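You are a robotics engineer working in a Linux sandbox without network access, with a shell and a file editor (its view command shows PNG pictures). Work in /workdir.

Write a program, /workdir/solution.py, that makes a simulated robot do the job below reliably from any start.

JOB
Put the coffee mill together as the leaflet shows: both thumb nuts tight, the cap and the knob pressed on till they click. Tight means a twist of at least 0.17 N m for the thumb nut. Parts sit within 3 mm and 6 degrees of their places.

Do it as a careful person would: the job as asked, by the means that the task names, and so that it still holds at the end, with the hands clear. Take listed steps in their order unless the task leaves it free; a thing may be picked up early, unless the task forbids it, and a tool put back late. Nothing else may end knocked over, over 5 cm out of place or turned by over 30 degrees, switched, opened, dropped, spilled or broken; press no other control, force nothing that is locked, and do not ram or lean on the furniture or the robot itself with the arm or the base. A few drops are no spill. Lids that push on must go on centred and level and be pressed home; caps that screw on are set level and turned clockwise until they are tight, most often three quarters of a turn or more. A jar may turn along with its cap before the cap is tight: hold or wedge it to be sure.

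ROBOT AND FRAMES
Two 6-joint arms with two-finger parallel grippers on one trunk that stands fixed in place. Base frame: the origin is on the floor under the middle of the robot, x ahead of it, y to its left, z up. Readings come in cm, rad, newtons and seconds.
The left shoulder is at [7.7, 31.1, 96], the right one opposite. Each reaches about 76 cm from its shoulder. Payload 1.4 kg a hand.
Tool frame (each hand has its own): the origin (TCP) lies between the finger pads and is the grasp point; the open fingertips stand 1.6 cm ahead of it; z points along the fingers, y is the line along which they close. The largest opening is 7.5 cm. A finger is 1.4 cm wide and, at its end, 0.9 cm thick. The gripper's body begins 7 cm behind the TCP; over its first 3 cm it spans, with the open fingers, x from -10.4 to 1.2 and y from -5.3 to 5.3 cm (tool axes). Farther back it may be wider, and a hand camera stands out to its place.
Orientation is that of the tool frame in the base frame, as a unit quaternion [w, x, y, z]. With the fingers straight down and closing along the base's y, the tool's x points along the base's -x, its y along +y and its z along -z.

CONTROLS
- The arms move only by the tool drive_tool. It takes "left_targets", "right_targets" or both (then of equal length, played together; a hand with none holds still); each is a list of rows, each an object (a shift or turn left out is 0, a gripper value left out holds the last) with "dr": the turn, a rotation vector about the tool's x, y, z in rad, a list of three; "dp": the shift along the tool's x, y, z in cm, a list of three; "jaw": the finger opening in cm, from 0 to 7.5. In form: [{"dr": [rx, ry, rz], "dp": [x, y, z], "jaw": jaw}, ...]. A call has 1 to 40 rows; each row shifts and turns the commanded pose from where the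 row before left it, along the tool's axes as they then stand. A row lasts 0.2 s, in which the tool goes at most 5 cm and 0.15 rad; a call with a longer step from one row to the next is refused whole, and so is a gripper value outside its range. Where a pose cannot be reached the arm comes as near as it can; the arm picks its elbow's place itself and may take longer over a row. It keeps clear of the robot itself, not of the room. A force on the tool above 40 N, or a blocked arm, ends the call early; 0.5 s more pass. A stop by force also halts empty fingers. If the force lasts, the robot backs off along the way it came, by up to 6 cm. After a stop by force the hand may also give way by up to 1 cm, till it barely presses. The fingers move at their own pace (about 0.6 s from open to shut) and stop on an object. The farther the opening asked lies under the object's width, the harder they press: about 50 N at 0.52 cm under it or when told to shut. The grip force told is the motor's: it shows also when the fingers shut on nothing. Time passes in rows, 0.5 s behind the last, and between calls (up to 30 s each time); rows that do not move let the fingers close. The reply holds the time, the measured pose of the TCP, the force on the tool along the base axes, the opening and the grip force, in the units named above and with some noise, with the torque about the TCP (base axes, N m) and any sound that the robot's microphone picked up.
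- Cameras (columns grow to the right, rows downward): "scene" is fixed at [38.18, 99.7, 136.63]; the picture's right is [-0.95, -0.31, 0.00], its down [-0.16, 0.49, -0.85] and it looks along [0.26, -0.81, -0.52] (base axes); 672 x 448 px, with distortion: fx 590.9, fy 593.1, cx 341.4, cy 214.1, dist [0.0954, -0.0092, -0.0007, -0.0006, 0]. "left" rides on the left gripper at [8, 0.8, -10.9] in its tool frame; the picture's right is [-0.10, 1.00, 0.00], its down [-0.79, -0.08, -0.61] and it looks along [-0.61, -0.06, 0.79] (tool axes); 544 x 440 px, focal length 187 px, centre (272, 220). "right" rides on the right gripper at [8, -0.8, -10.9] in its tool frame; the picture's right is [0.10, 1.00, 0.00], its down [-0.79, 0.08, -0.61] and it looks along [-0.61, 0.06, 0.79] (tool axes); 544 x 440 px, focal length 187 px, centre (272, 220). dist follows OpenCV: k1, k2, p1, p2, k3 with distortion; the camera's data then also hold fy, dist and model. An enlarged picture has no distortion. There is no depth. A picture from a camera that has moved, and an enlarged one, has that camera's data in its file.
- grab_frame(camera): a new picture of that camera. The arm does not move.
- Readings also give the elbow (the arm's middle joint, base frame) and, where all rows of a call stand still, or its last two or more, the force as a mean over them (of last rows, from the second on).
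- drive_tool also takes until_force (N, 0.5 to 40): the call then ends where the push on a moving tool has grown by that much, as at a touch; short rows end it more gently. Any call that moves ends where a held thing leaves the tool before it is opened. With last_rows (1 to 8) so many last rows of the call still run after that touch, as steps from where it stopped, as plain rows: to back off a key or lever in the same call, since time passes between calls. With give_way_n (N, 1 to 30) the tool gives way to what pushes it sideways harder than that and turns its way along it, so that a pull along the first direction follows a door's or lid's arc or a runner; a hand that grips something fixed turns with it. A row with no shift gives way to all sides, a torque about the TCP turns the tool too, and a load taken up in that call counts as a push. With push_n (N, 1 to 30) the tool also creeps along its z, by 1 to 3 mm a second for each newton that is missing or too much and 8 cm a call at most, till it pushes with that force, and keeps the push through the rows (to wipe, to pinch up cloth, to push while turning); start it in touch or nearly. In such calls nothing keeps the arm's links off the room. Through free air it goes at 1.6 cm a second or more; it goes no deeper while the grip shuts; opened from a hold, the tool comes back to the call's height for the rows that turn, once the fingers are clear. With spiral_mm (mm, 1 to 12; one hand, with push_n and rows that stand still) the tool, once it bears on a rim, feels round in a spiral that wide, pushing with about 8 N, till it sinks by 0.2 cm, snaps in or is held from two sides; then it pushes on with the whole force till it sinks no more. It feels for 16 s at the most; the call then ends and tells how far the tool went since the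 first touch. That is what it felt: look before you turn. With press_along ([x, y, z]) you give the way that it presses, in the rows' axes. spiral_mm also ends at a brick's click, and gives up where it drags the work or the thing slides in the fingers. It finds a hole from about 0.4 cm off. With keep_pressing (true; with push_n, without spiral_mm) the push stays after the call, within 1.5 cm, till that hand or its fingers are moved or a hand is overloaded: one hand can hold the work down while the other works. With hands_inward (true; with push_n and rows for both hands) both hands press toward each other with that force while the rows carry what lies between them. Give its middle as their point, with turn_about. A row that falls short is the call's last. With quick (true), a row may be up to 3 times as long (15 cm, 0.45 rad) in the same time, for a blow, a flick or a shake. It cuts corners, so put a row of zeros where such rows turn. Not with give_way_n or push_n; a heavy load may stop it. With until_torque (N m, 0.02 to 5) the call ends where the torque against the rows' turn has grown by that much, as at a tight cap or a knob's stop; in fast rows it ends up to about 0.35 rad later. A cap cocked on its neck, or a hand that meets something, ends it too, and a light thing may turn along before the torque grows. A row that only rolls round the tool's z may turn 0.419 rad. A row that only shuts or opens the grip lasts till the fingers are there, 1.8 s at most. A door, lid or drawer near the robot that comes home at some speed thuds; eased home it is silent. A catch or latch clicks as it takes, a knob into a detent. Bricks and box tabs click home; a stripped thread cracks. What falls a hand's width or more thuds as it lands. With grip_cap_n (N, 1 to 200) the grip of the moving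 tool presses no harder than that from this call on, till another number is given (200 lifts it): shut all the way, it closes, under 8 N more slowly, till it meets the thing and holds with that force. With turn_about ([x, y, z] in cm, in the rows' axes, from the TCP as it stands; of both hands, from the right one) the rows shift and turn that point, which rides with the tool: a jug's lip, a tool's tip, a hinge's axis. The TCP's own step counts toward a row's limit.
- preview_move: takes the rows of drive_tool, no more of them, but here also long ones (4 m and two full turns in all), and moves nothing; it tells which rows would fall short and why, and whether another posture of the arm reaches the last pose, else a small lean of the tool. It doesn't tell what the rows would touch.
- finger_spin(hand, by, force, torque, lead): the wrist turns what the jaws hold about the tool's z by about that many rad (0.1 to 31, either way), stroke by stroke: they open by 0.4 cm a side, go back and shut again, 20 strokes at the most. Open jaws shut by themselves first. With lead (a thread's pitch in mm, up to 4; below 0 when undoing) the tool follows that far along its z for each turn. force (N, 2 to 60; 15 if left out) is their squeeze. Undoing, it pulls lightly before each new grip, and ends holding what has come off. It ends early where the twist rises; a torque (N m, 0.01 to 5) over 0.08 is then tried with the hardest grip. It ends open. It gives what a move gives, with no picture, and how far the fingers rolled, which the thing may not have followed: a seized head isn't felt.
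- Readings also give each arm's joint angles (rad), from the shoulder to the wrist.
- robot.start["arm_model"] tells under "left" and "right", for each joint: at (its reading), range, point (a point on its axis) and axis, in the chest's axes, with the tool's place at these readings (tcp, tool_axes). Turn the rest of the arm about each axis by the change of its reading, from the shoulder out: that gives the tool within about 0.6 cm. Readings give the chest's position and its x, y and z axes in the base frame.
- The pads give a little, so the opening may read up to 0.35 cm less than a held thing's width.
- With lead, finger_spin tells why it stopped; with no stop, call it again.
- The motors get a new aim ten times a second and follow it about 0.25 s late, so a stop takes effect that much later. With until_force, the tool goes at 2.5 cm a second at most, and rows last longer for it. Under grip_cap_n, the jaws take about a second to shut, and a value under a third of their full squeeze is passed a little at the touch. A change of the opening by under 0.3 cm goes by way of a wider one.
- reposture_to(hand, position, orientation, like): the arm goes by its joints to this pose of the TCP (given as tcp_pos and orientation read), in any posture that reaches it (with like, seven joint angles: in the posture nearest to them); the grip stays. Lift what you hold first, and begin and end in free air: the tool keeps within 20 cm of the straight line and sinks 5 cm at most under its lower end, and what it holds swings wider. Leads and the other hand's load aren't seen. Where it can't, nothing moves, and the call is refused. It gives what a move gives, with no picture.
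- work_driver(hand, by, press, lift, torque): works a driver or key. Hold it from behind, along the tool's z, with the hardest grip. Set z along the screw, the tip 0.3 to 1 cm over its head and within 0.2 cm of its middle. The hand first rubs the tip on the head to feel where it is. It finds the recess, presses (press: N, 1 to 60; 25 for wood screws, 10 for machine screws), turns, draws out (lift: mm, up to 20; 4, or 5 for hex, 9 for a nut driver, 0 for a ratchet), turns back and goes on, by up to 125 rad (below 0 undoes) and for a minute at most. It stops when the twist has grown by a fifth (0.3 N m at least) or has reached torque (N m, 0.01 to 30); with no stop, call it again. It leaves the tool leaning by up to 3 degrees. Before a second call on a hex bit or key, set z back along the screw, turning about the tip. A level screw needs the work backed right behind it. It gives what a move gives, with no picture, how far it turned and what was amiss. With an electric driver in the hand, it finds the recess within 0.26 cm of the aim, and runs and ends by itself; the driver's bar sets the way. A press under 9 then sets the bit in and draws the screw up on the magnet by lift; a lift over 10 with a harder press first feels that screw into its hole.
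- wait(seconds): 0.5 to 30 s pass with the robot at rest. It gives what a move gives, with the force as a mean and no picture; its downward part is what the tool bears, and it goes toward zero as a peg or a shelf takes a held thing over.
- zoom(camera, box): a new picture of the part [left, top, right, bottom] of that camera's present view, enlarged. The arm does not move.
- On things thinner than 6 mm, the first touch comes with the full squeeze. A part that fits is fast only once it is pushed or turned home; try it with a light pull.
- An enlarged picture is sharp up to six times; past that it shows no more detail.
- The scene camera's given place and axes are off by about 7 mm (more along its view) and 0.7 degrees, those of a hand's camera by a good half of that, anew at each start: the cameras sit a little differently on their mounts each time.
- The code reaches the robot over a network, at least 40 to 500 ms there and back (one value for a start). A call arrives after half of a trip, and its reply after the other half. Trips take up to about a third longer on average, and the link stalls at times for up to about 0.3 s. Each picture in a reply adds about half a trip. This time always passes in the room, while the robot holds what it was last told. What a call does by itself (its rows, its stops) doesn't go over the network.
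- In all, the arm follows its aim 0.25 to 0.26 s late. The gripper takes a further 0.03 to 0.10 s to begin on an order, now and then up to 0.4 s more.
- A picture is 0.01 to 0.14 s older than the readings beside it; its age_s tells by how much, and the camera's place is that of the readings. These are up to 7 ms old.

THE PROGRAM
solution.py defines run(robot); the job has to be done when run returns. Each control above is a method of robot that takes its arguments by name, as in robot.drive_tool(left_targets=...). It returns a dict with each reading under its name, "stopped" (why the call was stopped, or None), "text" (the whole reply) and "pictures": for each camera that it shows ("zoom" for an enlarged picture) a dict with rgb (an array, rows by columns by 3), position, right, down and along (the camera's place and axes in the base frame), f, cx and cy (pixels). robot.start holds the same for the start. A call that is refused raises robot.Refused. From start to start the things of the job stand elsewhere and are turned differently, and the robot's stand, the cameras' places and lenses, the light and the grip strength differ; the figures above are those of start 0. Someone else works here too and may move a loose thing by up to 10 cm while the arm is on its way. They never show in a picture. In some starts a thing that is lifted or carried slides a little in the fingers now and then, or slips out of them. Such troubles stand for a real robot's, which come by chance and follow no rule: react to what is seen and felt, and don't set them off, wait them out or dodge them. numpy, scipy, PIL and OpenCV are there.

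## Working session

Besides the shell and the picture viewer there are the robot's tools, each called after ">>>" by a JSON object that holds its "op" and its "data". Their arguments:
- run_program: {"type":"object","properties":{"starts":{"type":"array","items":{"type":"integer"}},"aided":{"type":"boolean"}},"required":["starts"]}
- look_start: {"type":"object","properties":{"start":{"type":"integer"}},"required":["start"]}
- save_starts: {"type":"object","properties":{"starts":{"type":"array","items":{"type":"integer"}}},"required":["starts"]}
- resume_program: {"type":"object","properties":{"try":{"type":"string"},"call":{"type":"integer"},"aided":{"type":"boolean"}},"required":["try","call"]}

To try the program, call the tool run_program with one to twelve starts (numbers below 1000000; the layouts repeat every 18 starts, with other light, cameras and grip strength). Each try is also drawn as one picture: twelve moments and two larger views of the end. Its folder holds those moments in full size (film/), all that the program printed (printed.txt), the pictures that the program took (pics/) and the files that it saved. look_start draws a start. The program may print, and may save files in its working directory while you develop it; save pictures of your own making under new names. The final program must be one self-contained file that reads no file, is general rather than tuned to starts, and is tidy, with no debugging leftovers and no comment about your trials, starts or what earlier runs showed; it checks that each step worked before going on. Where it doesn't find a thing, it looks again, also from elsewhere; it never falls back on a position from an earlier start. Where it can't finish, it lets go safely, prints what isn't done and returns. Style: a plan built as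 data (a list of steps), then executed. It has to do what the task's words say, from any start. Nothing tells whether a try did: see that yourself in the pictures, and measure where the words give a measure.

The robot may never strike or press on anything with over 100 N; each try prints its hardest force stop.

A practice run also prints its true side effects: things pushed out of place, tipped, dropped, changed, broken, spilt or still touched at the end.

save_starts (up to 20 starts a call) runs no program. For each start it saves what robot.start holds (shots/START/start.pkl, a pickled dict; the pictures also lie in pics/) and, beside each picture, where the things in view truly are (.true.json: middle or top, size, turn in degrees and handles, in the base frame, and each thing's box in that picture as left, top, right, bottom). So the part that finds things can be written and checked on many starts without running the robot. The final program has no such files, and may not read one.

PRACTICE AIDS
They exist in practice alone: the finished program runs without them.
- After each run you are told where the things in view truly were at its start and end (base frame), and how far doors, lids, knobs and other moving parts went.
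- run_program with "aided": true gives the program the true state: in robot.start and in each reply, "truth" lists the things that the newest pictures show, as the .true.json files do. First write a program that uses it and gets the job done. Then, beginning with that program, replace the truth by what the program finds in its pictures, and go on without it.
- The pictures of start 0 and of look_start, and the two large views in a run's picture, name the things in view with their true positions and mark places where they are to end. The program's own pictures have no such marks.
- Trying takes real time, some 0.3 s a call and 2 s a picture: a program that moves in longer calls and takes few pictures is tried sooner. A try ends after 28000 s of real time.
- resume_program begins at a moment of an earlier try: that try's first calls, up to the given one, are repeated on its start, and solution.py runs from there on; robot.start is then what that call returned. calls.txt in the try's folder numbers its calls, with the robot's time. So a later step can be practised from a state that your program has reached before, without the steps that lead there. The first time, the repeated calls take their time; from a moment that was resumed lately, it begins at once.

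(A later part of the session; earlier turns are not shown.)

```bash
cd /workdir; cat src/f_bench.py src/g_room.py
```

```text
# ---------------------------------------------------------------- what is known about the work bench

GOOD_MATCH, FAIR_MATCH = 0.68, 0.55
COLOUR_TOLERANCE = 0.45


class Part(Body):
    def __init__(self, kind, T):
        super().__init__(kind.name, kind.shape, T)
        self.kind = kind
        self.seat = None    # the seat that it is in, or on its way into
        self.clicked = False


class Bench:
    """The mill, the trays and the parts, as the hand cameras have seen them."""

    def __init__(self, robot):
        self.left, self.right = self.arms = Arm(robot, "left"), Arm(robot, "right")
        self.left.other, self.right.other = self.right, self.left
        self.mill, self.trays, self.parts, self.stands = None, [], [], []

    @property
    def solids(self):
        return [self.mill] * bool(self.mill) + self.parts + self.stands

    @property
    def screens(self):
        """Everything that may hide something from a camera."""
        return self.solids + [body for arm in self.arms for body in (arm.fingers, arm.palm)]

    def on_floor(self, spots):
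        """The spots moved up or down on to the tray or table beneath them."""
        spots = np.array(spots, float).reshape(-1, 3)
        spots[:, 2] = TABLE
        for tray in self.trays:
            spots[(np.abs(apply(inv(tray.world), spots)) < TRAY.high)[:, :2].all(1), 2] += TRAY_FLOOR
        return spots

    def beside_mill(self, arm):
        return self.mill.place + (0, math.copysign(27, arm.base[1]), 0)

    def place_camera(self, arm):
        """Finds from the sight of its own fingers where a camera sits on its hand."""
        picture, nominal = arm.picture(apply(arm.T, (0, 0, -1.0)), 4.6), arm.camera.T
        shifts = np.vstack([level_grid(UP * z, 1.2, 0.15) for z in np.arange(-1.6, 1.7, 0.2)])
        scores = Outline(picture, arm.fingers, [arm.palm], 120).scores(shifts @ arm.T[:3, :3].T, 0.1)
        arm.camera.T = shifted(nominal, -shifts[np.argmax(scores)])
        fit = Fit([(picture, arm.fingers)], {arm.camera: (nominal, spread([0.4, 0.4, 0.6], 0.3))}, [arm.palm])
        if fit.match(arm.fingers) < FAIR_MATCH:
            arm.camera.T = nominal
            raise Trouble(f"the {arm.side} camera does not make out its fingers")

    def find_mill(self, arm):
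        """Searches the whole view for the mill. The first sight of it fixes the frame for both arms."""
        picture, prior, screens = arm.picture(), arm.prior(), [arm.fingers, arm.palm]
        spots = level_grid((arm.base[0] + 48, 0, TABLE), 36, 0.6)
        spots = spots[picture.inside(picture.project(spots), 30) & (np.abs(spots[:, 0] - arm.base[0] - 48) < 22)]
        probe = Body("mill", MILL)

        def attempt():
            priors = {arm.tool: prior, probe: (probe.T, spread([5, 5, 0.01], [0.01, 0.01, 10]))}
            for width in (1.6, 0.5):
                fit = Fit([(picture, probe)], priors, screens, width)
            return fit.match(probe), fit

        if best_of(probe, search(picture, MILL, spots, yaws(-90, 110, 8), 0.7, screens, 8), attempt, [arm.tool])[0] < 0.62:
            arm.tool.T = prior[0]
            raise Trouble("the mill is not to be seen")
        self.mill = self.mill or Body("mill", MILL, pose(probe.place, yaw_of(probe.T)))
        arm.tool.T = self.mill.T @ inv(probe.T) @ arm.T
        arm.learn(Fit([(picture, self.mill), (arm.picture(self.mill.place + 5 * UP, 10), self.mill)], {arm.tool: prior}, screens))

    def orient(self, arm):
        """Takes a picture and learns from the mill and the trays in it where the hand truly is, and if the mill has shifted."""
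        picture, prior, mill = arm.picture(), arm.prior(), self.mill.T
        priors = {arm.tool: prior, self.mill: (mill, spread([0.03, 0.03, 1e-4], [1e-4, 1e-4, 0.3]))}
        marks, doubt = [self.mill] + self.trays, np.linalg.inv(prior[1])
        width = float(np.clip(2 * math.sqrt(doubt[:3, :3].trace() + 400 * doubt[3:, 3:].trace()), 0.5, 2.0))
        rng, results = np.random.default_rng(0), []
        for attempt in range(12):
            arm.tool.T = prior[0] @ from_twist(bool(attempt) * 1.5 * rng.multivariate_normal(np.zeros(6), doubt))
            self.mill.T = mill
            for band in [width + 0.1 * attempt] + [0.4] * (width > 0.9 or attempt > 0):
                fit = Fit([(picture, mark) for mark in marks], priors, self.screens, band)
            worst = min([fit.match(mark) for mark in marks if sum(map(len, fit.support.get(mark, []))) > 100], default=1)
            results.append((fit.match(*marks) - max(0.0, FAIR_MATCH - worst), fit, arm.T, self.mill.T))
            if results[-1][0] > GOOD_MATCH:
                break
        score, fit, arm.tool.T, self.mill.T = max(results, key=lambda result: result[0])
        if score < 0.5:
            arm.tool.T, self.mill.T = prior[0], mill
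            raise Trouble(f"the {arm.side} camera does not make out the mill and the trays")
        arm.learn(fit)
        return picture

    def find_tray(self, arm):
        """Searches the arm's side of the mill for a tray."""
        picture = self.orient(arm)
        spots = level_grid(self.beside_mill(arm), 12, 0.5)
        spots = spots[picture.inside(picture.project(spots), 80)]
        tray = Body("tray", TRAY)

        def attempt():
            for width in (1.2, 0.4):
                fit = Fit([(picture, tray), (picture, self.mill)],
                          {arm.tool: arm.prior(), tray: (tray.T, spread([2, 2, 0.01], [0.01, 0.01, 5]))}, self.screens, width)
            arm.tool.T = arm.prior()[0]
            return fit.match(tray), fit

        if best_of(tray, search(picture, TRAY, spots, yaws(-90, 70, 2.5), 0.5, self.screens, 5), attempt)[0] < 0.62:
            raise Trouble(f"no tray is to be seen on the {arm.side}")
        tray.T = pose((*tray.place[:2], TABLE), yaw_of(tray.T))
        self.trays.append(tray)
        return tray

    def fit_standing(self, part, picture, width):
        """Fits a part that stands upright; tells how well its edges and its colour agree."""
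        information = spread([0.6, 0.6, width / 6], [0.1, 2 if part.name == "crank" else 0.1, 10 if part.kind.period else 0.01])
        fit = Fit([(picture, part)], {part: (part.T, information)}, self.screens, width)
        return fit.match(part) - max(0.0, colour_gap(picture, part, self.screens) - COLOUR_TOLERANCE), fit

    def find_part(self, arm, kind, picture, middle, radius):
        """Searches round a place for an upright part not yet known, and checks it in an enlarged picture."""
        shape = kind.shape
        slack = 0.3 if kind.period > 90 else 0.17
        spots = self.on_floor(level_grid(middle, radius, 1.3 * slack))
        if kind.name == "crank":
            spots = np.vstack([spots, spots + UP])
        uv = picture.project(spots + UP * shape.middle[2])
        keep = picture.inside(uv, 5)
        keep &= kind.colour_gap(hues(picture.smooth[tuple(np.clip(uv, 0, picture.size - 1).astype(int).T[::-1])])) < 1.5 * COLOUR_TOLERANCE
        keep &= picture.near_edge(uv, 0.6 * min(shape.high - shape.low) * picture.f / norm(middle - picture.camera.place))
        for body in self.solids:
            keep &= body.shape.distance(apply(inv(body.world), spots + 0.3 * UP)) > 0.5
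        step = min(kind.period, 1.6 * slack / shape.reach / DEG) if kind.period else 1
        turns = yaws(0, kind.period, step) if kind.name not in ("spindle", "cone burr") and kind.period else [np.eye(3)]
        candidates = [Part(kind, T) for T in search(picture, shape, spots[keep], turns, slack, self.screens)]
        scores = [self.fit_standing(part, picture, 2 * slack)[0] for part in candidates]
        for score, part in sorted(zip(scores, candidates), key=lambda entry: -entry[0])[:3]:
            if score > 0.5 and self.examine(arm, part) > FAIR_MATCH:
                self.add(part)
                return part
        return None

    def add(self, part):
        """Notes a part, and with the first sight of the spindle or the crank what it rests on."""
        self.parts.append(part)
        shape = {"spindle": SPINDLE_STAND, "crank": CRANK_RESTS}.get(part.name)
        if shape and not any(stand.shape is shape for stand in self.stands):
            self.stands.append(Body("stand", shape, part.T))

    def examine(self, arm, part, width=0.3):
        """Fits a standing part to an enlarged picture of it."""
        shape = part.shape
        picture = arm.picture(apply(part.world, shape.middle), shape.reach + 0.6)
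        first, angles = part.T, (0, 30, -30) if part.name in ("spindle", "cone burr") else (0,)
        score, _ = best_of(part, [first @ pose(turn=angle * DEG) for angle in angles], lambda: self.fit_standing(part, picture, width))
        part.T = min(part.kind.twins(part.T), key=lambda twin: abs(wrap(yaw_of(twin) - yaw_of(first))))
        return score


# ---------------------------------------------------------------- keeping clear of things

@functools.lru_cache(maxsize=None)
def hand_points(jaw):
    """Points on the outside of a hand, with the straight lines that span the hollow front edges of its fingers."""
    spans = [np.linspace((-0.65, side * (jaw / 2 + 0.2), 1.6), (-10.4, side * (jaw / 2 + 1), -5.7), 20) for side in (1, -1)]
    return np.vstack([hand_shape(jaw).skin(0.5), HAND_BULK.skin(1.3), *spans])


def backed(tool, distance):
    return tool @ pose((0, 0, -distance))


def between(a, b, spacing):
    count = int(size_of(gap_between(a, b)) / spacing) + 1
    return [blend(a, b, (k + 1) / count) for k in range(count)]


def shortest_path(nodes, linked):
    """The poses that lead from the first node to the second one in few and short legs, or None."""
    length = np.array([[size_of(gap_between(a, b)) for b in nodes] for a in nodes])
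    heap, reached = [(0.0, 0.0, [0])], set()
    while heap:
        _, cost, path = heapq.heappop(heap)
        last = path[-1]
        if last in reached or (len(path) > 1 and not linked(nodes[path[-2]], nodes[last])):
            continue
        if last == 1:
            return [nodes[k] for k in path[1:]]
        reached.add(last)
        for k in set(range(len(nodes))) - reached:
            total = cost + length[last, k] + 4
            heapq.heappush(heap, (total + length[k, 1] + 4 * (k != 1), total, path + [k]))
    return None


@dataclass
class Grasp:
    """A way to take a part from one pose to another."""

    arm: Arm
    score: float
    hold: np.ndarray    # the tool in the part's frame
    source: np.ndarray  # the part's poses, of all that look the same
    goal: np.ndarray


class Planner(Bench):
    """Chooses grasps and ways for the hands."""

    berth = 8.0     # the room that the arms keep between them

    def obstacles(self, *skipped):
        walls = [Body("tray", TRAY_WALLS, tray.T) for tray in self.trays] + [Body("robot", ROBOT_BODY)]
        return [body for body in self.solids + walls if body not in skipped]

    @staticmethod
    def room(points, poses, obstacles):
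        """For the table and each obstacle, and for each pose, how far the points stay from it, up to 3 cm."""
        cloud = np.stack([apply(T, points) for T in poses])
        low, high = cloud.min(1), cloud.max(1)
        room = np.full((len(obstacles) + 1, len(poses)), 3.0)
        room[-1] = np.minimum(low[:, 2] - TABLE, 3)
        for row, body in zip(room, obstacles):
            corners = apply(body.world, list(itertools.product(*zip(body.shape.low, body.shape.high))))
            near, far, back = corners.min(0) - 3, corners.max(0) + 3, inv(body.world)
            for k in np.flatnonzero((high > near).all(1) & (low < far).all(1)):
                close = cloud[k][((cloud[k] > near) & (cloud[k] < far)).all(1)]
                row[k] = body.shape.distance(apply(back, close)).min(initial=3.0)
        return room

    def comfort(self, arm, poses, jaw, obstacles, bend=0.0):
        """How well the arm can work at all of these tool poses, with its elbow bent so far at least; -inf if it cannot."""
        aside = wrap(heading_of(poses[0]) - arm.azimuth(poses[0][:3, 3]))
        q, ease = None, 0.45
        for T in poses:
            q = arm.joints_for(T, q) if abs(aside) < 85 * DEG else None
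            if q is None or q[2] < bend:
                return -math.inf
            ease = min(ease, arm.linkage.ease(q))
        room = self.room(hand_points(round(min(jaw, OPEN), 1)), poses, obstacles).min(1)
        if room.min() < 0.1 or ease < 0.08:
            return -math.inf
        return 3 * ease - 0.4 * aside ** 2 - (np.maximum(1.2 - room, 0) ** 2).sum()

    def ways_to_hold(self, part, T, lift, bend=0.0):
        """For each way of holding a part that is at T and comes or goes by lift: the comfort and the best pose like T."""
        kind, obstacles, ways = part.kind, self.obstacles(part), {}
        for arm, heading, tilt in itertools.product(self.arms, kind.headings, kind.tilts):
            hold = kind.hold(heading, tilt)
            options = [(self.comfort(arm, [twin @ hold, shifted(twin @ hold, lift), backed(twin @ hold, 4)],
                                     kind.width + 2, obstacles, bend), twin) for twin in kind.twins(T)]
            best = max(options, key=lambda option: option[0])
            if best[0] > -math.inf:
                ways[arm, heading, tilt] = best
        return ways

    def stroke(self, arm, place, hold, jaw, obstacles):
        """The widest range of headings, from high to low, through which a hand can swing round a place."""
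        middle = arm.azimuth(place)
        best, run, q = [], [], None
        for heading in middle + np.arange(88, -89, -4) * DEG:
            tool = pose(place, heading) @ hold
            q = arm.joints_for(tool, q)
            steady = q is not None and arm.linkage.ease(q) > 0.15 and q[2] > ELBOW_STEADY
            fits = steady and self.room(hand_points(jaw), [tool], obstacles).min() > 0.45
            run = run + [heading] if fits else []
            best = max(best, run, key=len)
        return (best[0], best[-1]) if best else (middle, middle)

    @staticmethod
    def best_grasp(kind, sources, goals):
        """The best of the ways to hold a part that suit both its source and its goal, or None."""
        grasps = [Grasp(way[0], sources[way][0] + goals[way][0] - 3 * ((way[2] - 33) * DEG) ** 2, kind.hold(*way[1:]),
                        sources[way][1], goals[way][1]) for way in sources if way in goals]
        return max(grasps, key=lambda grasp: grasp.score, default=None)

    def free_spots(self, part):
        """Places on the trays with room for the part and a hand, those that suit both arms first."""
        spots = np.vstack([apply(tray.T, level_grid(UP * TRAY_FLOOR, 15, 1.5)) for tray in self.trays])
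        room = np.min([body.shape.distance(apply(inv(body.world), spots)) - 2 for body in self.solids if body is not part], axis=0)
        inner = np.max([(TRAY.high - np.abs(apply(inv(tray.T), spots)))[:, :2].min(1) - 1.3 for tray in self.trays], axis=0)
        spots = spots[np.minimum(room, inner) > min(part.shape.high[:2]) + 0.5]
        far = np.max([np.linalg.norm((spots - arm.base)[:, :2], axis=1) for arm in self.arms], axis=0)
        chosen = []
        for spot in spots[np.argsort(far)]:
            if all(norm(spot - other) > 3.5 for other in chosen):
                chosen.append(spot)
        return chosen

    def route(self, arm, goal, jaw):
        """Waypoints that take the hand and its load to the goal, with more room the farther they are from both ends."""
        points, other = hand_points(round(jaw, 1)), arm.other
        if arm.held:
            points = np.vstack([points, apply(arm.held.T, arm.held.kind.skin)])
        obstacles = self.obstacles(arm.held) + [other.fingers, Body("hand", HAND_BULK, other.T)]
        apart = min(arm.gap_to_other(arm.q) - 0.5, self.berth - 2)
        ends = [(T[:3, 3], self.room(points, [T], obstacles).min()) for T in (arm.T, goal)]

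        def passable(poses, growth):
            places = np.array([T[:3, 3] for T in poses])
            wanted = np.min([room - 0.1 + growth * np.linalg.norm(places - end, axis=1) for end, room in ends], axis=0)
            if (self.room(points, poses, obstacles).min(0) < np.minimum(wanted, 1.3 + 4 * growth)).any():
                return False
            q = None
            return all((q := arm.joints_for(T, q)) is not None and arm.gap_to_other(q) > apart for T in poses[::-3])

        stops = [shifted(T, rise * UP + pull * unit((arm.base - T[:3, 3]) * [1, 1, 0]))
                 for T in (arm.T, goal) for rise in (0, 4, 9, 15, 22) for pull in (0, 7, 15) if rise or pull]
        stops += [backed(T, back) for T in (arm.T, goal) for back in (5, 10)]
        for growth in (0.3, 0.1, 0.0):
            nodes = [arm.T, goal] + [T for T in stops if passable([T], growth)]
            path = shortest_path(nodes, lambda a, b: passable(between(a, b, 1.5), growth))
            if path:
                return path
        raise Trouble(f"the {arm.side} hand finds no free way")

    def make_way(self, arm, poses):
        """Rests the other hand if it is near where this one is to go."""
        joints = [arm.joints_for(T) for T in poses]
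        if any(q is not None and arm.gap_to_other(q) < self.berth for q in joints):
            self.rest(arm.other)

    def travel(self, arm, goal, jaw=None):
        self.make_way(arm, between(arm.T, goal, 8))
        arm.move(*self.route(arm, goal, max(arm.jaw, jaw or 0)), jaw=jaw)

    @staticmethod
    def viewpoint(arm, middle, heading, distance, height, tilt):
        """The tool pose that has the camera at a level distance from a place and a height over the table."""
        eye = np.r_[middle[:2] - distance * np.array([math.cos(heading), math.sin(heading)]), TABLE + height]
        return finger_pose(arm.camera.T[:3, 3], eye, heading, tilt * DEG)

    def rest(self, arm):
        """Takes a hand out of the way, to its own side."""
        goal = tool_pose((30, 1.4 * arm.base[1], 100), 0, 20 * DEG)
        if size_of(gap_between(arm.T, goal)) > 4:
            arm.move(*self.route(arm, goal, arm.jaw))

    def watch(self, arm, part, work=()):
        """Puts a hand where its camera has a side view of a part on the mill, or of where the other hand is to hold it."""
        other, middle = arm.other, self.mill.place
        busy = [q for T in (other.T, *work) if (q := other.joints_for(T)) is not None]
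        tool = work[-1] if work else other.T
        points = apply(tool @ part.T if work else part.world, part.kind.skin)
        screens = [body for body in self.solids if body is not part] + [Body("hand", shape, tool) for shape in (other.fingers.shape, PALM)]
        views = []
        for aside, distance in itertools.product(range(-35, 36, 10), (35, 41, 47)):
            heading = arm.azimuth(middle) + aside * DEG
            view = self.viewpoint(arm, middle, heading, distance, 27, 40)
            seen = len(in_sight(apply(view, arm.camera.T[:3, 3]), points, screens))
            views.append((seen * (0.3 + abs(math.sin(heading - heading_of(tool)))) / distance, view))
        for _, view in sorted(views, key=lambda entry: -entry[0]):
            if self.comfort(arm, [view], OPEN, self.obstacles()) > -1 and \
                    all(arm.gap_to_other(arm.joints_for(view), q) > self.berth + 1 for q in busy):
                if size_of(gap_between(arm.T, view)) > 4:
                    arm.move(*self.route(arm, view, OPEN), jaw=OPEN)
                    self.orient(arm)
                    arm.learn(Fit([(arm.picture(middle + 6 * UP, 10), self.mill)], {arm.tool: arm.prior()}, self.screens))
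                return
        self.rest(arm)
```

```bash
cd /workdir; cat src/h_scout.py src/i_hands.py src/j_fit.py
```

```text
# ---------------------------------------------------------------- looking round

class Scout(Planner):
    """Takes the cameras to where they can find things."""

    def get_bearings(self):
        """Finds the cameras on the hands, then the mill and a tray on each side of it."""
        for arm in self.arms:
            side = np.sign(arm.base[1])
            views = [tool_pose((x, side * y, 101), -side * heading * DEG, tilt * DEG)
                     for x, y, heading, tilt in ((36, 22, 15, 25), (32, 26, 30, 32), (33, 15, 0, 32), (38, 32, 45, 25))]
            self.try_views(arm, views, lambda: (self.place_camera(arm), self.find_mill(arm)))
        for arm in self.arms:
            middle = self.beside_mill(arm)
            views = [self.viewpoint(arm, middle, arm.azimuth(middle) + aside * DEG, distance, 32, 30)
                     for aside, distance in ((0, 30), (25, 32), (-25, 32), (0, 24))]
            self.try_views(arm, views, lambda: self.find_tray(arm))
            self.look_over(arm, self.trays[-1].place, 0)

    def try_views(self, arm, views, action):
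        for attempt, view in enumerate(views, 1):
            try:
                self.travel(arm, view, OPEN)
                return action()
            except Trouble:
                if attempt == len(views):
                    raise

    def missing(self):
        return [kind for kind in KINDS.values() for _ in range(kind.count - sum(part.kind is kind for part in self.parts))]

    def look_over(self, arm, middle, aside):
        """Searches the bench round a place for the parts whose places are not known."""
        view = self.viewpoint(arm, middle, arm.azimuth(middle) + aside * DEG, 28, 31, 30)
        if size_of(gap_between(arm.T, view)) > 6:
            self.travel(arm, view, OPEN)
        self.orient(arm)
        picture = arm.picture(middle + 3 * UP, 17)
        for kind in self.missing():
            self.find_part(arm, kind, picture, middle, 17)

    def find(self, kind):
        """A loose part of the kind, looked for from more and more places if none is known."""
        places = [(arm, tray.place, aside) for aside in (0, 25, -25) for arm, tray in zip(self.arms, self.trays)]
        places += [(arm, self.mill.place + (ahead, math.copysign(out, arm.base[1]), 0), 0)
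                   for ahead, out in ((-10, 8), (-8, 40), (10, 12)) for arm in self.arms]
        for arm, middle, aside in places + [(None, None, None)]:
            part = next((part for part in self.parts if part.kind is kind and not part.seat), None)
            if part:
                return part
            if arm is None:
                raise Trouble(f"the {kind.name} is nowhere to be seen")
            try:
                self.look_over(arm, middle, aside)
            except Trouble:
                continue


# ---------------------------------------------------------------- handling parts

GRIP_FORCE = 40


def carrying(arm, T):
    """The tool pose that has the held part at T."""
    return T @ inv(arm.held.T)


class Handler(Scout):
    """Picks parts up, keeps track of them in the fingers and puts them down."""

    def reach_for(self, arm, part, hold, jaw):
        """Brings the open fingers round a part, looking at it once more on the way."""
        self.travel(arm, shifted(backed(part.T @ hold, 4.5), 1.5 * UP), OPEN if not part.seat else jaw)
        self.orient(arm)
        if self.examine(arm, part, 0.6) < 0.5:
            self.parts.remove(part)
            raise Trouble(f"the {part.name} is not where it was")
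        target = part.T @ hold
        arm.move(shifted(backed(target, 1.5), 0.5 * UP), jaw=jaw, step=2)
        arm.move(shifted(target, 0.1 * UP), step=0.7)
        arm.settle(target, 0.2, 0.13, 1.5, apply(arm.T, FINGER_CORNER))

    def grip(self, part, grasp):
        arm, kind = grasp.arm, part.kind
        part.T = grasp.source
        jaw = min(kind.width + 2.6, OPEN)
        self.reach_for(arm, part, grasp.hold, jaw)
        if not -0.6 < arm.shut(GRIP_FORCE) - kind.width < 0.35:
            arm.open(jaw)
            self.withdraw(arm)
            raise Trouble(f"the fingers did not get hold of the {kind.name}")
        part.attach(arm.tool)
        arm.held = part
        part.T = shifted(part.T, (0, -apply(part.T, kind.grip)[1], 0))

    def pick(self, part, grasp, lift):
        self.grip(part, grasp)
        grasp.arm.move(shifted(grasp.arm.T, lift), step=1.2)
        self.inspect(grasp.arm)

    @staticmethod
    def in_hand(part, slide):
        """What is known of a held part: the pads centre it and keep it parallel, but it may slide and swing between them."""
        about = part.T @ pose(part.kind.grip)
        to_tool = np.kron(np.eye(2), part.T[:3, :3])
        to_tool[:3, 3:] = np.cross(np.eye(3), about[:3, 3] - part.T[:3, 3]).T @ part.T[:3, :3]
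        return part.T, to_tool.T @ spread([slide, 0.06, slide], [2, 10 * slide, 2]) @ to_tool

    def inspect(self, arm):
        """Finds from an enlarged picture how the part sits in the fingers."""
        part, first = arm.held, arm.held.T
        picture = arm.picture(apply(part.world, part.shape.middle), part.shape.reach + 0.8)
        down = unit(-arm.T[2, :3] * (1, 0, 1))
        ahead, grip = np.cross((0, 1, 0), down), apply(first, part.kind.grip)

        def attempt():
            moved = part.T is not first
            fit = Fit([(picture, part)], {part: self.in_hand(part, 0.25)}, self.screens, 0.35)
            return fit.match(part) - 0.03 * moved, fit

        slides = [0 * down, 0.45 * down, 0.9 * down, 0.6 * ahead, -0.6 * ahead]
        starts = [shifted(turned(first, (0, swing * DEG, 0), grip), slide) for slide in slides for swing in (0, 12, -12)]
        starts += [T for swing in (0, 6, -6) for T in part.kind.swung(turned(first, (0, swing * DEG, 0), grip))[1:]]
        return best_of(part, [first] + starts[1:], attempt)[0]

    def release(self, arm):
        part, arm.held = arm.held, None
        arm.relax()
        part.attach(None)
        arm.follow([arm.T], min(part.kind.width + 1.2, OPEN), free=False)
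        self.withdraw(arm)

    @staticmethod
    def withdraw(arm):
        arm.move(backed(arm.T, 1.5), step=0.8, free=False)
        arm.move(shifted(backed(arm.T, 2.5), UP))
        arm.open()

    def put_down(self, arm, T):
        self.travel(arm, carrying(arm, shifted(T, 2.5 * UP)))
        self.orient(arm)
        self.inspect(arm)
        arm.move(carrying(arm, shifted(T, 0.4 * UP)), step=1)
        arm.settle(carrying(arm, shifted(T, 0.4 * UP)), 0.5, 0.3, 1.5, arm.held.place)
        arm.follow([carrying(arm, shifted(T, 0.15 * UP)), carrying(arm, T)], free=False, push=-(1.5 + arm.held.kind.weight) * UP)
        part = arm.held
        self.release(arm)
        part.T = pose(self.on_floor(part.place)[0], yaw_of(part.T))
        self.orient(arm)
        self.examine(arm, part, 0.5)

    def set_aside(self, arm):
        """Puts the held part down wherever there is room for it and for the hand."""
        part, obstacles = arm.held, self.obstacles(arm.held)
        for spot in self.free_spots(part):
            poses = [pose(spot, turn * DEG) for turn in range(0, 360, 15)]
            options = [(self.comfort(arm, [carrying(arm, shifted(T, 0.3 * UP))], part.kind.width + 2, obstacles), T) for T in poses
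                       if self.room(part.kind.skin, [shifted(T, 0.2 * UP)], obstacles).min() > 0.15]
            comfort, T = max(options, key=lambda option: option[0], default=(-math.inf, None))
            if comfort > -1:
                return self.put_down(arm, T)
        raise Trouble(f"there is no room to put the {part.name} down")

    def fetch(self, kind, goal, way_out):
        """Gets a part into a hand that can also take it to a goal, by way of a nearer spot if need be."""
        part = self.find(kind)
        lift = UP * (3.0 if kind.name == "spindle" else 2.0)
        sources = self.ways_to_hold(part, part.T, lift)
        for bend in (ELBOW_STEADY - 0.1, 0.0):
            goals = self.ways_to_hold(part, goal, way_out, bend)
            if not self.best_grasp(kind, sources, goals) and (grasp := self.relay(part, sources, goals, lift)):
                self.pick(part, grasp, lift)
                self.put_down(grasp.arm, grasp.goal)
                sources = self.ways_to_hold(part, part.T, lift)
            if grasp := self.best_grasp(kind, sources, goals):
                self.pick(part, grasp, lift)
                return grasp.arm
        raise Trouble(f"no hand can take the {kind.name} to its place")

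    def relay(self, part, sources, goals, lift):
        """A grasp that moves the part to a spot from which a hand can take it on to its goal, or None."""
        kind, obstacles = part.kind, self.obstacles(part)
        spots = self.free_spots(part)[:12] if sources and goals and kind.name != "spindle" else []
        for spot, turn in itertools.product(spots, (0, 35, -35, 70, -70) if kind.period > 90 else (0,)):
            T = pose(spot, yaw_of(part.T) + turn * DEG)
            if self.room(kind.skin, [shifted(T, 0.2 * UP)], obstacles).min() > 0.15:
                ways = self.ways_to_hold(part, T, lift)
                if self.best_grasp(kind, ways, goals) and (grasp := self.best_grasp(kind, sources, ways)):
                    return grasp
        return None


# ---------------------------------------------------------------- putting the mill together

@dataclass(frozen=True)
class Seat:
    """Where a part belongs. Distances are in cm along the way in, counted back from the seat."""

    part: str
    guide: str          # the thing in whose frame the position is given
    position: tuple
    clear: float        # from here on the part touches nothing
    mouth: float        # here the close fit begins
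    loose: float = 0.0  # it slides as far as here, and has to be pushed, pressed or screwed on the rest of the way
    rock: float = 0.0   # degrees, by which it is turned to and fro where it catches
    way: tuple = (0, 0, -1)
    nose: tuple = (0, 0, 0)     # the point of the part that goes in first


class Fitter(Handler):
    """Takes parts to their seats."""

    def mounted(self, name):
        return next(body for body in self.solids if body.name == name)

    def guide(self, seat):
        return self.mounted(seat.guide)

    def part_in(self, seat):
        return next((part for part in self.parts if part.seat is seat), None)

    def way(self, seat):
        return self.guide(seat).world[:3, :3] @ seat.way

    def at(self, seat, distance, like=None):
        """The part's pose at a distance from its seat; of those that look the same, the one turned most like a pose."""
        T = self.guide(seat).world @ pose(np.subtract(seat.position, np.multiply(distance, seat.way)))
        if like is None:
            return T
        turn, period = yaw_of(inv(T) @ like), KINDS[seat.part].period * DEG
        return T @ pose(turn=turn - wrap(turn, period) if period else turn)

    def distance(self, part, seat):
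        return float((self.at(seat, 0)[:3, 3] - part.place) @ self.way(seat))

    def measure(self, part, seat, pictures, starts, prior, width):
        """Fits a part, the thing that it goes on and both hands to pictures, from the best of several first poses."""
        guide = self.guide(seat)
        marks = [part, self.mill] + [body for body in self.parts
                                     if body is not part and guide is not self.mill and guide in (body, body.parent)]
        priors = {hand.tool: hand.prior() for hand in self.arms}
        if guide is not self.mill:
            priors[guide] = guide.T, spread(0.05, [1, 1, 3])

        def attempt():
            fit = Fit(list(itertools.product(pictures, marks)), {**priors, part: prior()}, self.screens, width)
            return fit.match(part), fit

        match, fit = best_of(part, starts, attempt, list(priors))
        for hand in self.arms:
            hand.learn(fit)
        return match

    def sight(self, arm, seat):
        """Measures with both cameras where the held part is, and the thing that it goes on."""
        part = arm.held
        point = apply(part.world, seat.nose) + self.way(seat) * np.clip(self.distance(part, seat) - seat.mouth - 1, -1, 1)
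        radius = max(3.2, 1.1 * part.shape.reach * (part.name != "spindle"))
        if part.name == "crank":
            point = apply(part.world, part.shape.middle)
        pictures = [arm.picture()] + [hand.picture(point, radius + 1.5 * (hand is not arm)) for hand in self.arms]
        if self.measure(part, seat, pictures, part.kind.swung(part.T), lambda: self.in_hand(part, 0.15), 0.45) < 0.3:
            raise Trouble(f"the {part.name} is not to be made out in the fingers")

    def straighten(self):
        """Takes the spindle to stand upright in its bearing, as it does when a hand leads it there."""
        spindle = self.mounted("spindle")
        spindle.T = pose(spindle.T[:3, 3] * UP, yaw_of(spindle.T))

    def present(self, arm, seat):
        """Carries the held part to just before the mouth of its seat."""
        part, obstacles = arm.held, self.obstacles(arm.held)
        like = max(part.kind.twins(self.at(seat, 0)), key=lambda T: self.comfort(
            arm, [carrying(arm, self.at(seat, d, T)) for d in (seat.loose, seat.clear + 2)], part.kind.width + 2, obstacles))

        def tool(distance):
            return carrying(arm, self.at(seat, distance, like))

        def nose():
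            return apply(part.world, seat.nose)

        self.make_way(arm, [tool(seat.loose)])
        self.travel(arm, tool(seat.clear + 2))
        self.watch(arm.other, part, [tool(seat.loose), tool(seat.mouth + 0.5)])
        self.orient(arm)
        self.inspect(arm)
        self.sight(arm, seat)
        arm.settle(tool(seat.clear + 1.6), 0.2, 0.5, 1.5, nose(), self.way(seat))
        if seat.clear > seat.mouth:
            arm.move(tool(seat.mouth + 3), step=1.5)
            arm.settle(tool(seat.mouth + 2.5), 0.15, 0.5, 1.0, nose(), self.way(seat))
        arm.move(tool(seat.mouth + 0.75), step=0.6)

    def insert(self, arm, seat):
        """Lines the held part up and slides it in. Where it catches, it draws back a little and lines it up anew."""
        part, like = arm.held, arm.held.world
        for attempt in range(7):
            self.sight(arm, seat)
            if part.seat and seat.guide == "spindle":
                self.straighten()
            way = self.way(seat)
            aside = 0.08 * (attempt > 1) * rot(way * 2.5 * attempt) @ self.mill.T[:3, 0]

            def tool(distance):
                return shifted(carrying(arm, self.at(seat, distance, like)), aside)

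            if not part.seat and abs(way[2]) > 0.5:
                arm.dip(tool(seat.mouth), apply(part.world, seat.nose), way)
            elif not part.seat:
                arm.settle(tool(seat.mouth + 0.4), 0.07, 0.25, 1.0, apply(part.world, seat.nose), way)
            force, sweep = part.kind.weight * abs(way[2]) + 2.5, min(0.25 + 0.06 * attempt, 0.35 if seat.guide == "spindle" else 0.5)
            left = seat.loose + self.feed(arm, tool(seat.loose), way, force, sweep, seat.rock * DEG)
            part.seat = seat if left < max(seat.mouth - 0.9, seat.loose + 0.3) else None
            if left < seat.loose + 0.3 or (attempt > 1 and left < seat.mouth - 1.5 and seat.guide == "spindle"):
                return
            arm.move(tool(left + 0.5 if part.seat else seat.mouth + 0.7), step=0.5, free=False)
        raise Trouble(f"the {part.name} does not go in")

    @staticmethod
    def feed(arm, home, way, force, sweep=0.15, rock=0.0):
        """Moves the tool leg by leg to a pose and tells what is left of the way.

        Where it is held up, it pushes lightly and feels round in a spiral as wide as the sweep, turning to and fro.
        """
        def left():
            return float((home[:3, 3] - arm.T[:3, 3]) @ way)

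        arm.brace(shifted(arm.T, way))
        leg = 0.8
        while left() > 0.35:
            before = left()
            goal, leg = max(0.15, before - leg), 1.2
            arm.move(shifted(home, -goal * way), step=0.45, free=False)
            if left() > goal + 0.45 or left() > before - 0.1:
                before, across = left(), unit(np.cross(way, (1, 0.3, 0.2)))
                here, pivot = shifted(home, -before * way), (arm.held or arm.tool).place
                arm.follow([shifted(turned(here, rock * math.sin(4 * a) * way, pivot), sweep * math.sin(a) * rot(7 * a * way) @ across)
                            for a in np.linspace(0, math.pi, 30)], free=False, push=force * way)
                if left() > before - 0.25:
                    return left()
        arm.follow([shifted(home, -0.5 * left() * way)] * 2, free=False, push=force * way)
        return left()

    def locate(self, arm, part, seat, far):
        """Looks along the way into a seat, out to a distance, for a part that no hand holds; tells if it is there."""
        way, shape, like = self.way(seat), part.shape, part.world
        middle = apply(self.at(seat, far / 2, like), shape.middle)
        self.orient(arm)
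        pictures = [hand.picture(middle, shape.reach + far / 2 + 0.5) for hand in self.arms]
        distances = np.arange(0, far, 0.08)
        part.T = self.at(seat, far / 2, like)
        outlines = [outline for picture in pictures if len(outline := Outline(picture, part, self.screens)) > 10]
        scores = sum(len(outline) * outline.scores(np.outer(far / 2 - distances, way), 0.1) for outline in outlines)
        starts = [T for distance in {0.0, seat.loose, distances[np.argmax(scores)]} for T in part.kind.swung(self.at(seat, distance, like))]
        return self.measure(part, seat, [arm.picture()] + pictures, starts, lambda: (part.T, spread(0.15, 3)), 0.35) > 0.45

    def take_hold(self, part, seat):
        """Grips a part that is already on its way into its seat."""
        ways = self.ways_to_hold(part, part.T, self.way(seat) * (self.distance(part, seat) - seat.loose))
        grasp = self.best_grasp(part.kind, ways, ways)
        if grasp is None:
            raise Trouble(f"no hand can get at the {part.name}")
        self.grip(part, grasp)
        return grasp.arm

    def bring(self, seat):
        """Slides a part into a seat, from wherever it is, and tells the arm that holds it."""
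        arm = next((arm for arm in self.arms if arm.held), None)
        if arm is None and self.part_in(seat):
            arm = self.take_hold(self.part_in(seat), seat)
        elif arm is None:
            arm = self.fetch(KINDS[seat.part], self.at(seat, seat.loose), -self.way(seat) * (seat.clear - seat.loose + 2))
        if not arm.held.seat:
            self.present(arm, seat)
        self.insert(arm, seat)
        return arm

    def within(self, part, seat, distance):
        return self.distance(part, seat) < 1.2 * distance + 0.33

    def confirm(self, arm, part, seat, distance):
        """Checks that a part which has been let go is within a distance of its seat, from elsewhere if need be."""
        first = part.world
        far = float(np.clip(self.distance(part, seat), seat.loose, seat.clear)) + 0.6
        for again, hand in enumerate((arm, arm, arm.other)):
            part.T = first
            if again:
                self.watch(hand, part)
            if self.locate(hand, part, seat, seat.clear if again == 2 else far):
                break
        else:
            self.parts.remove(part)
            raise Trouble(f"the {part.name} is not to be seen in its place")
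        part.seat = seat
        if not self.within(part, seat, distance):
            raise Trouble(f"the {part.name} is {self.distance(part, seat) - distance:.1f} cm short of its place")
```

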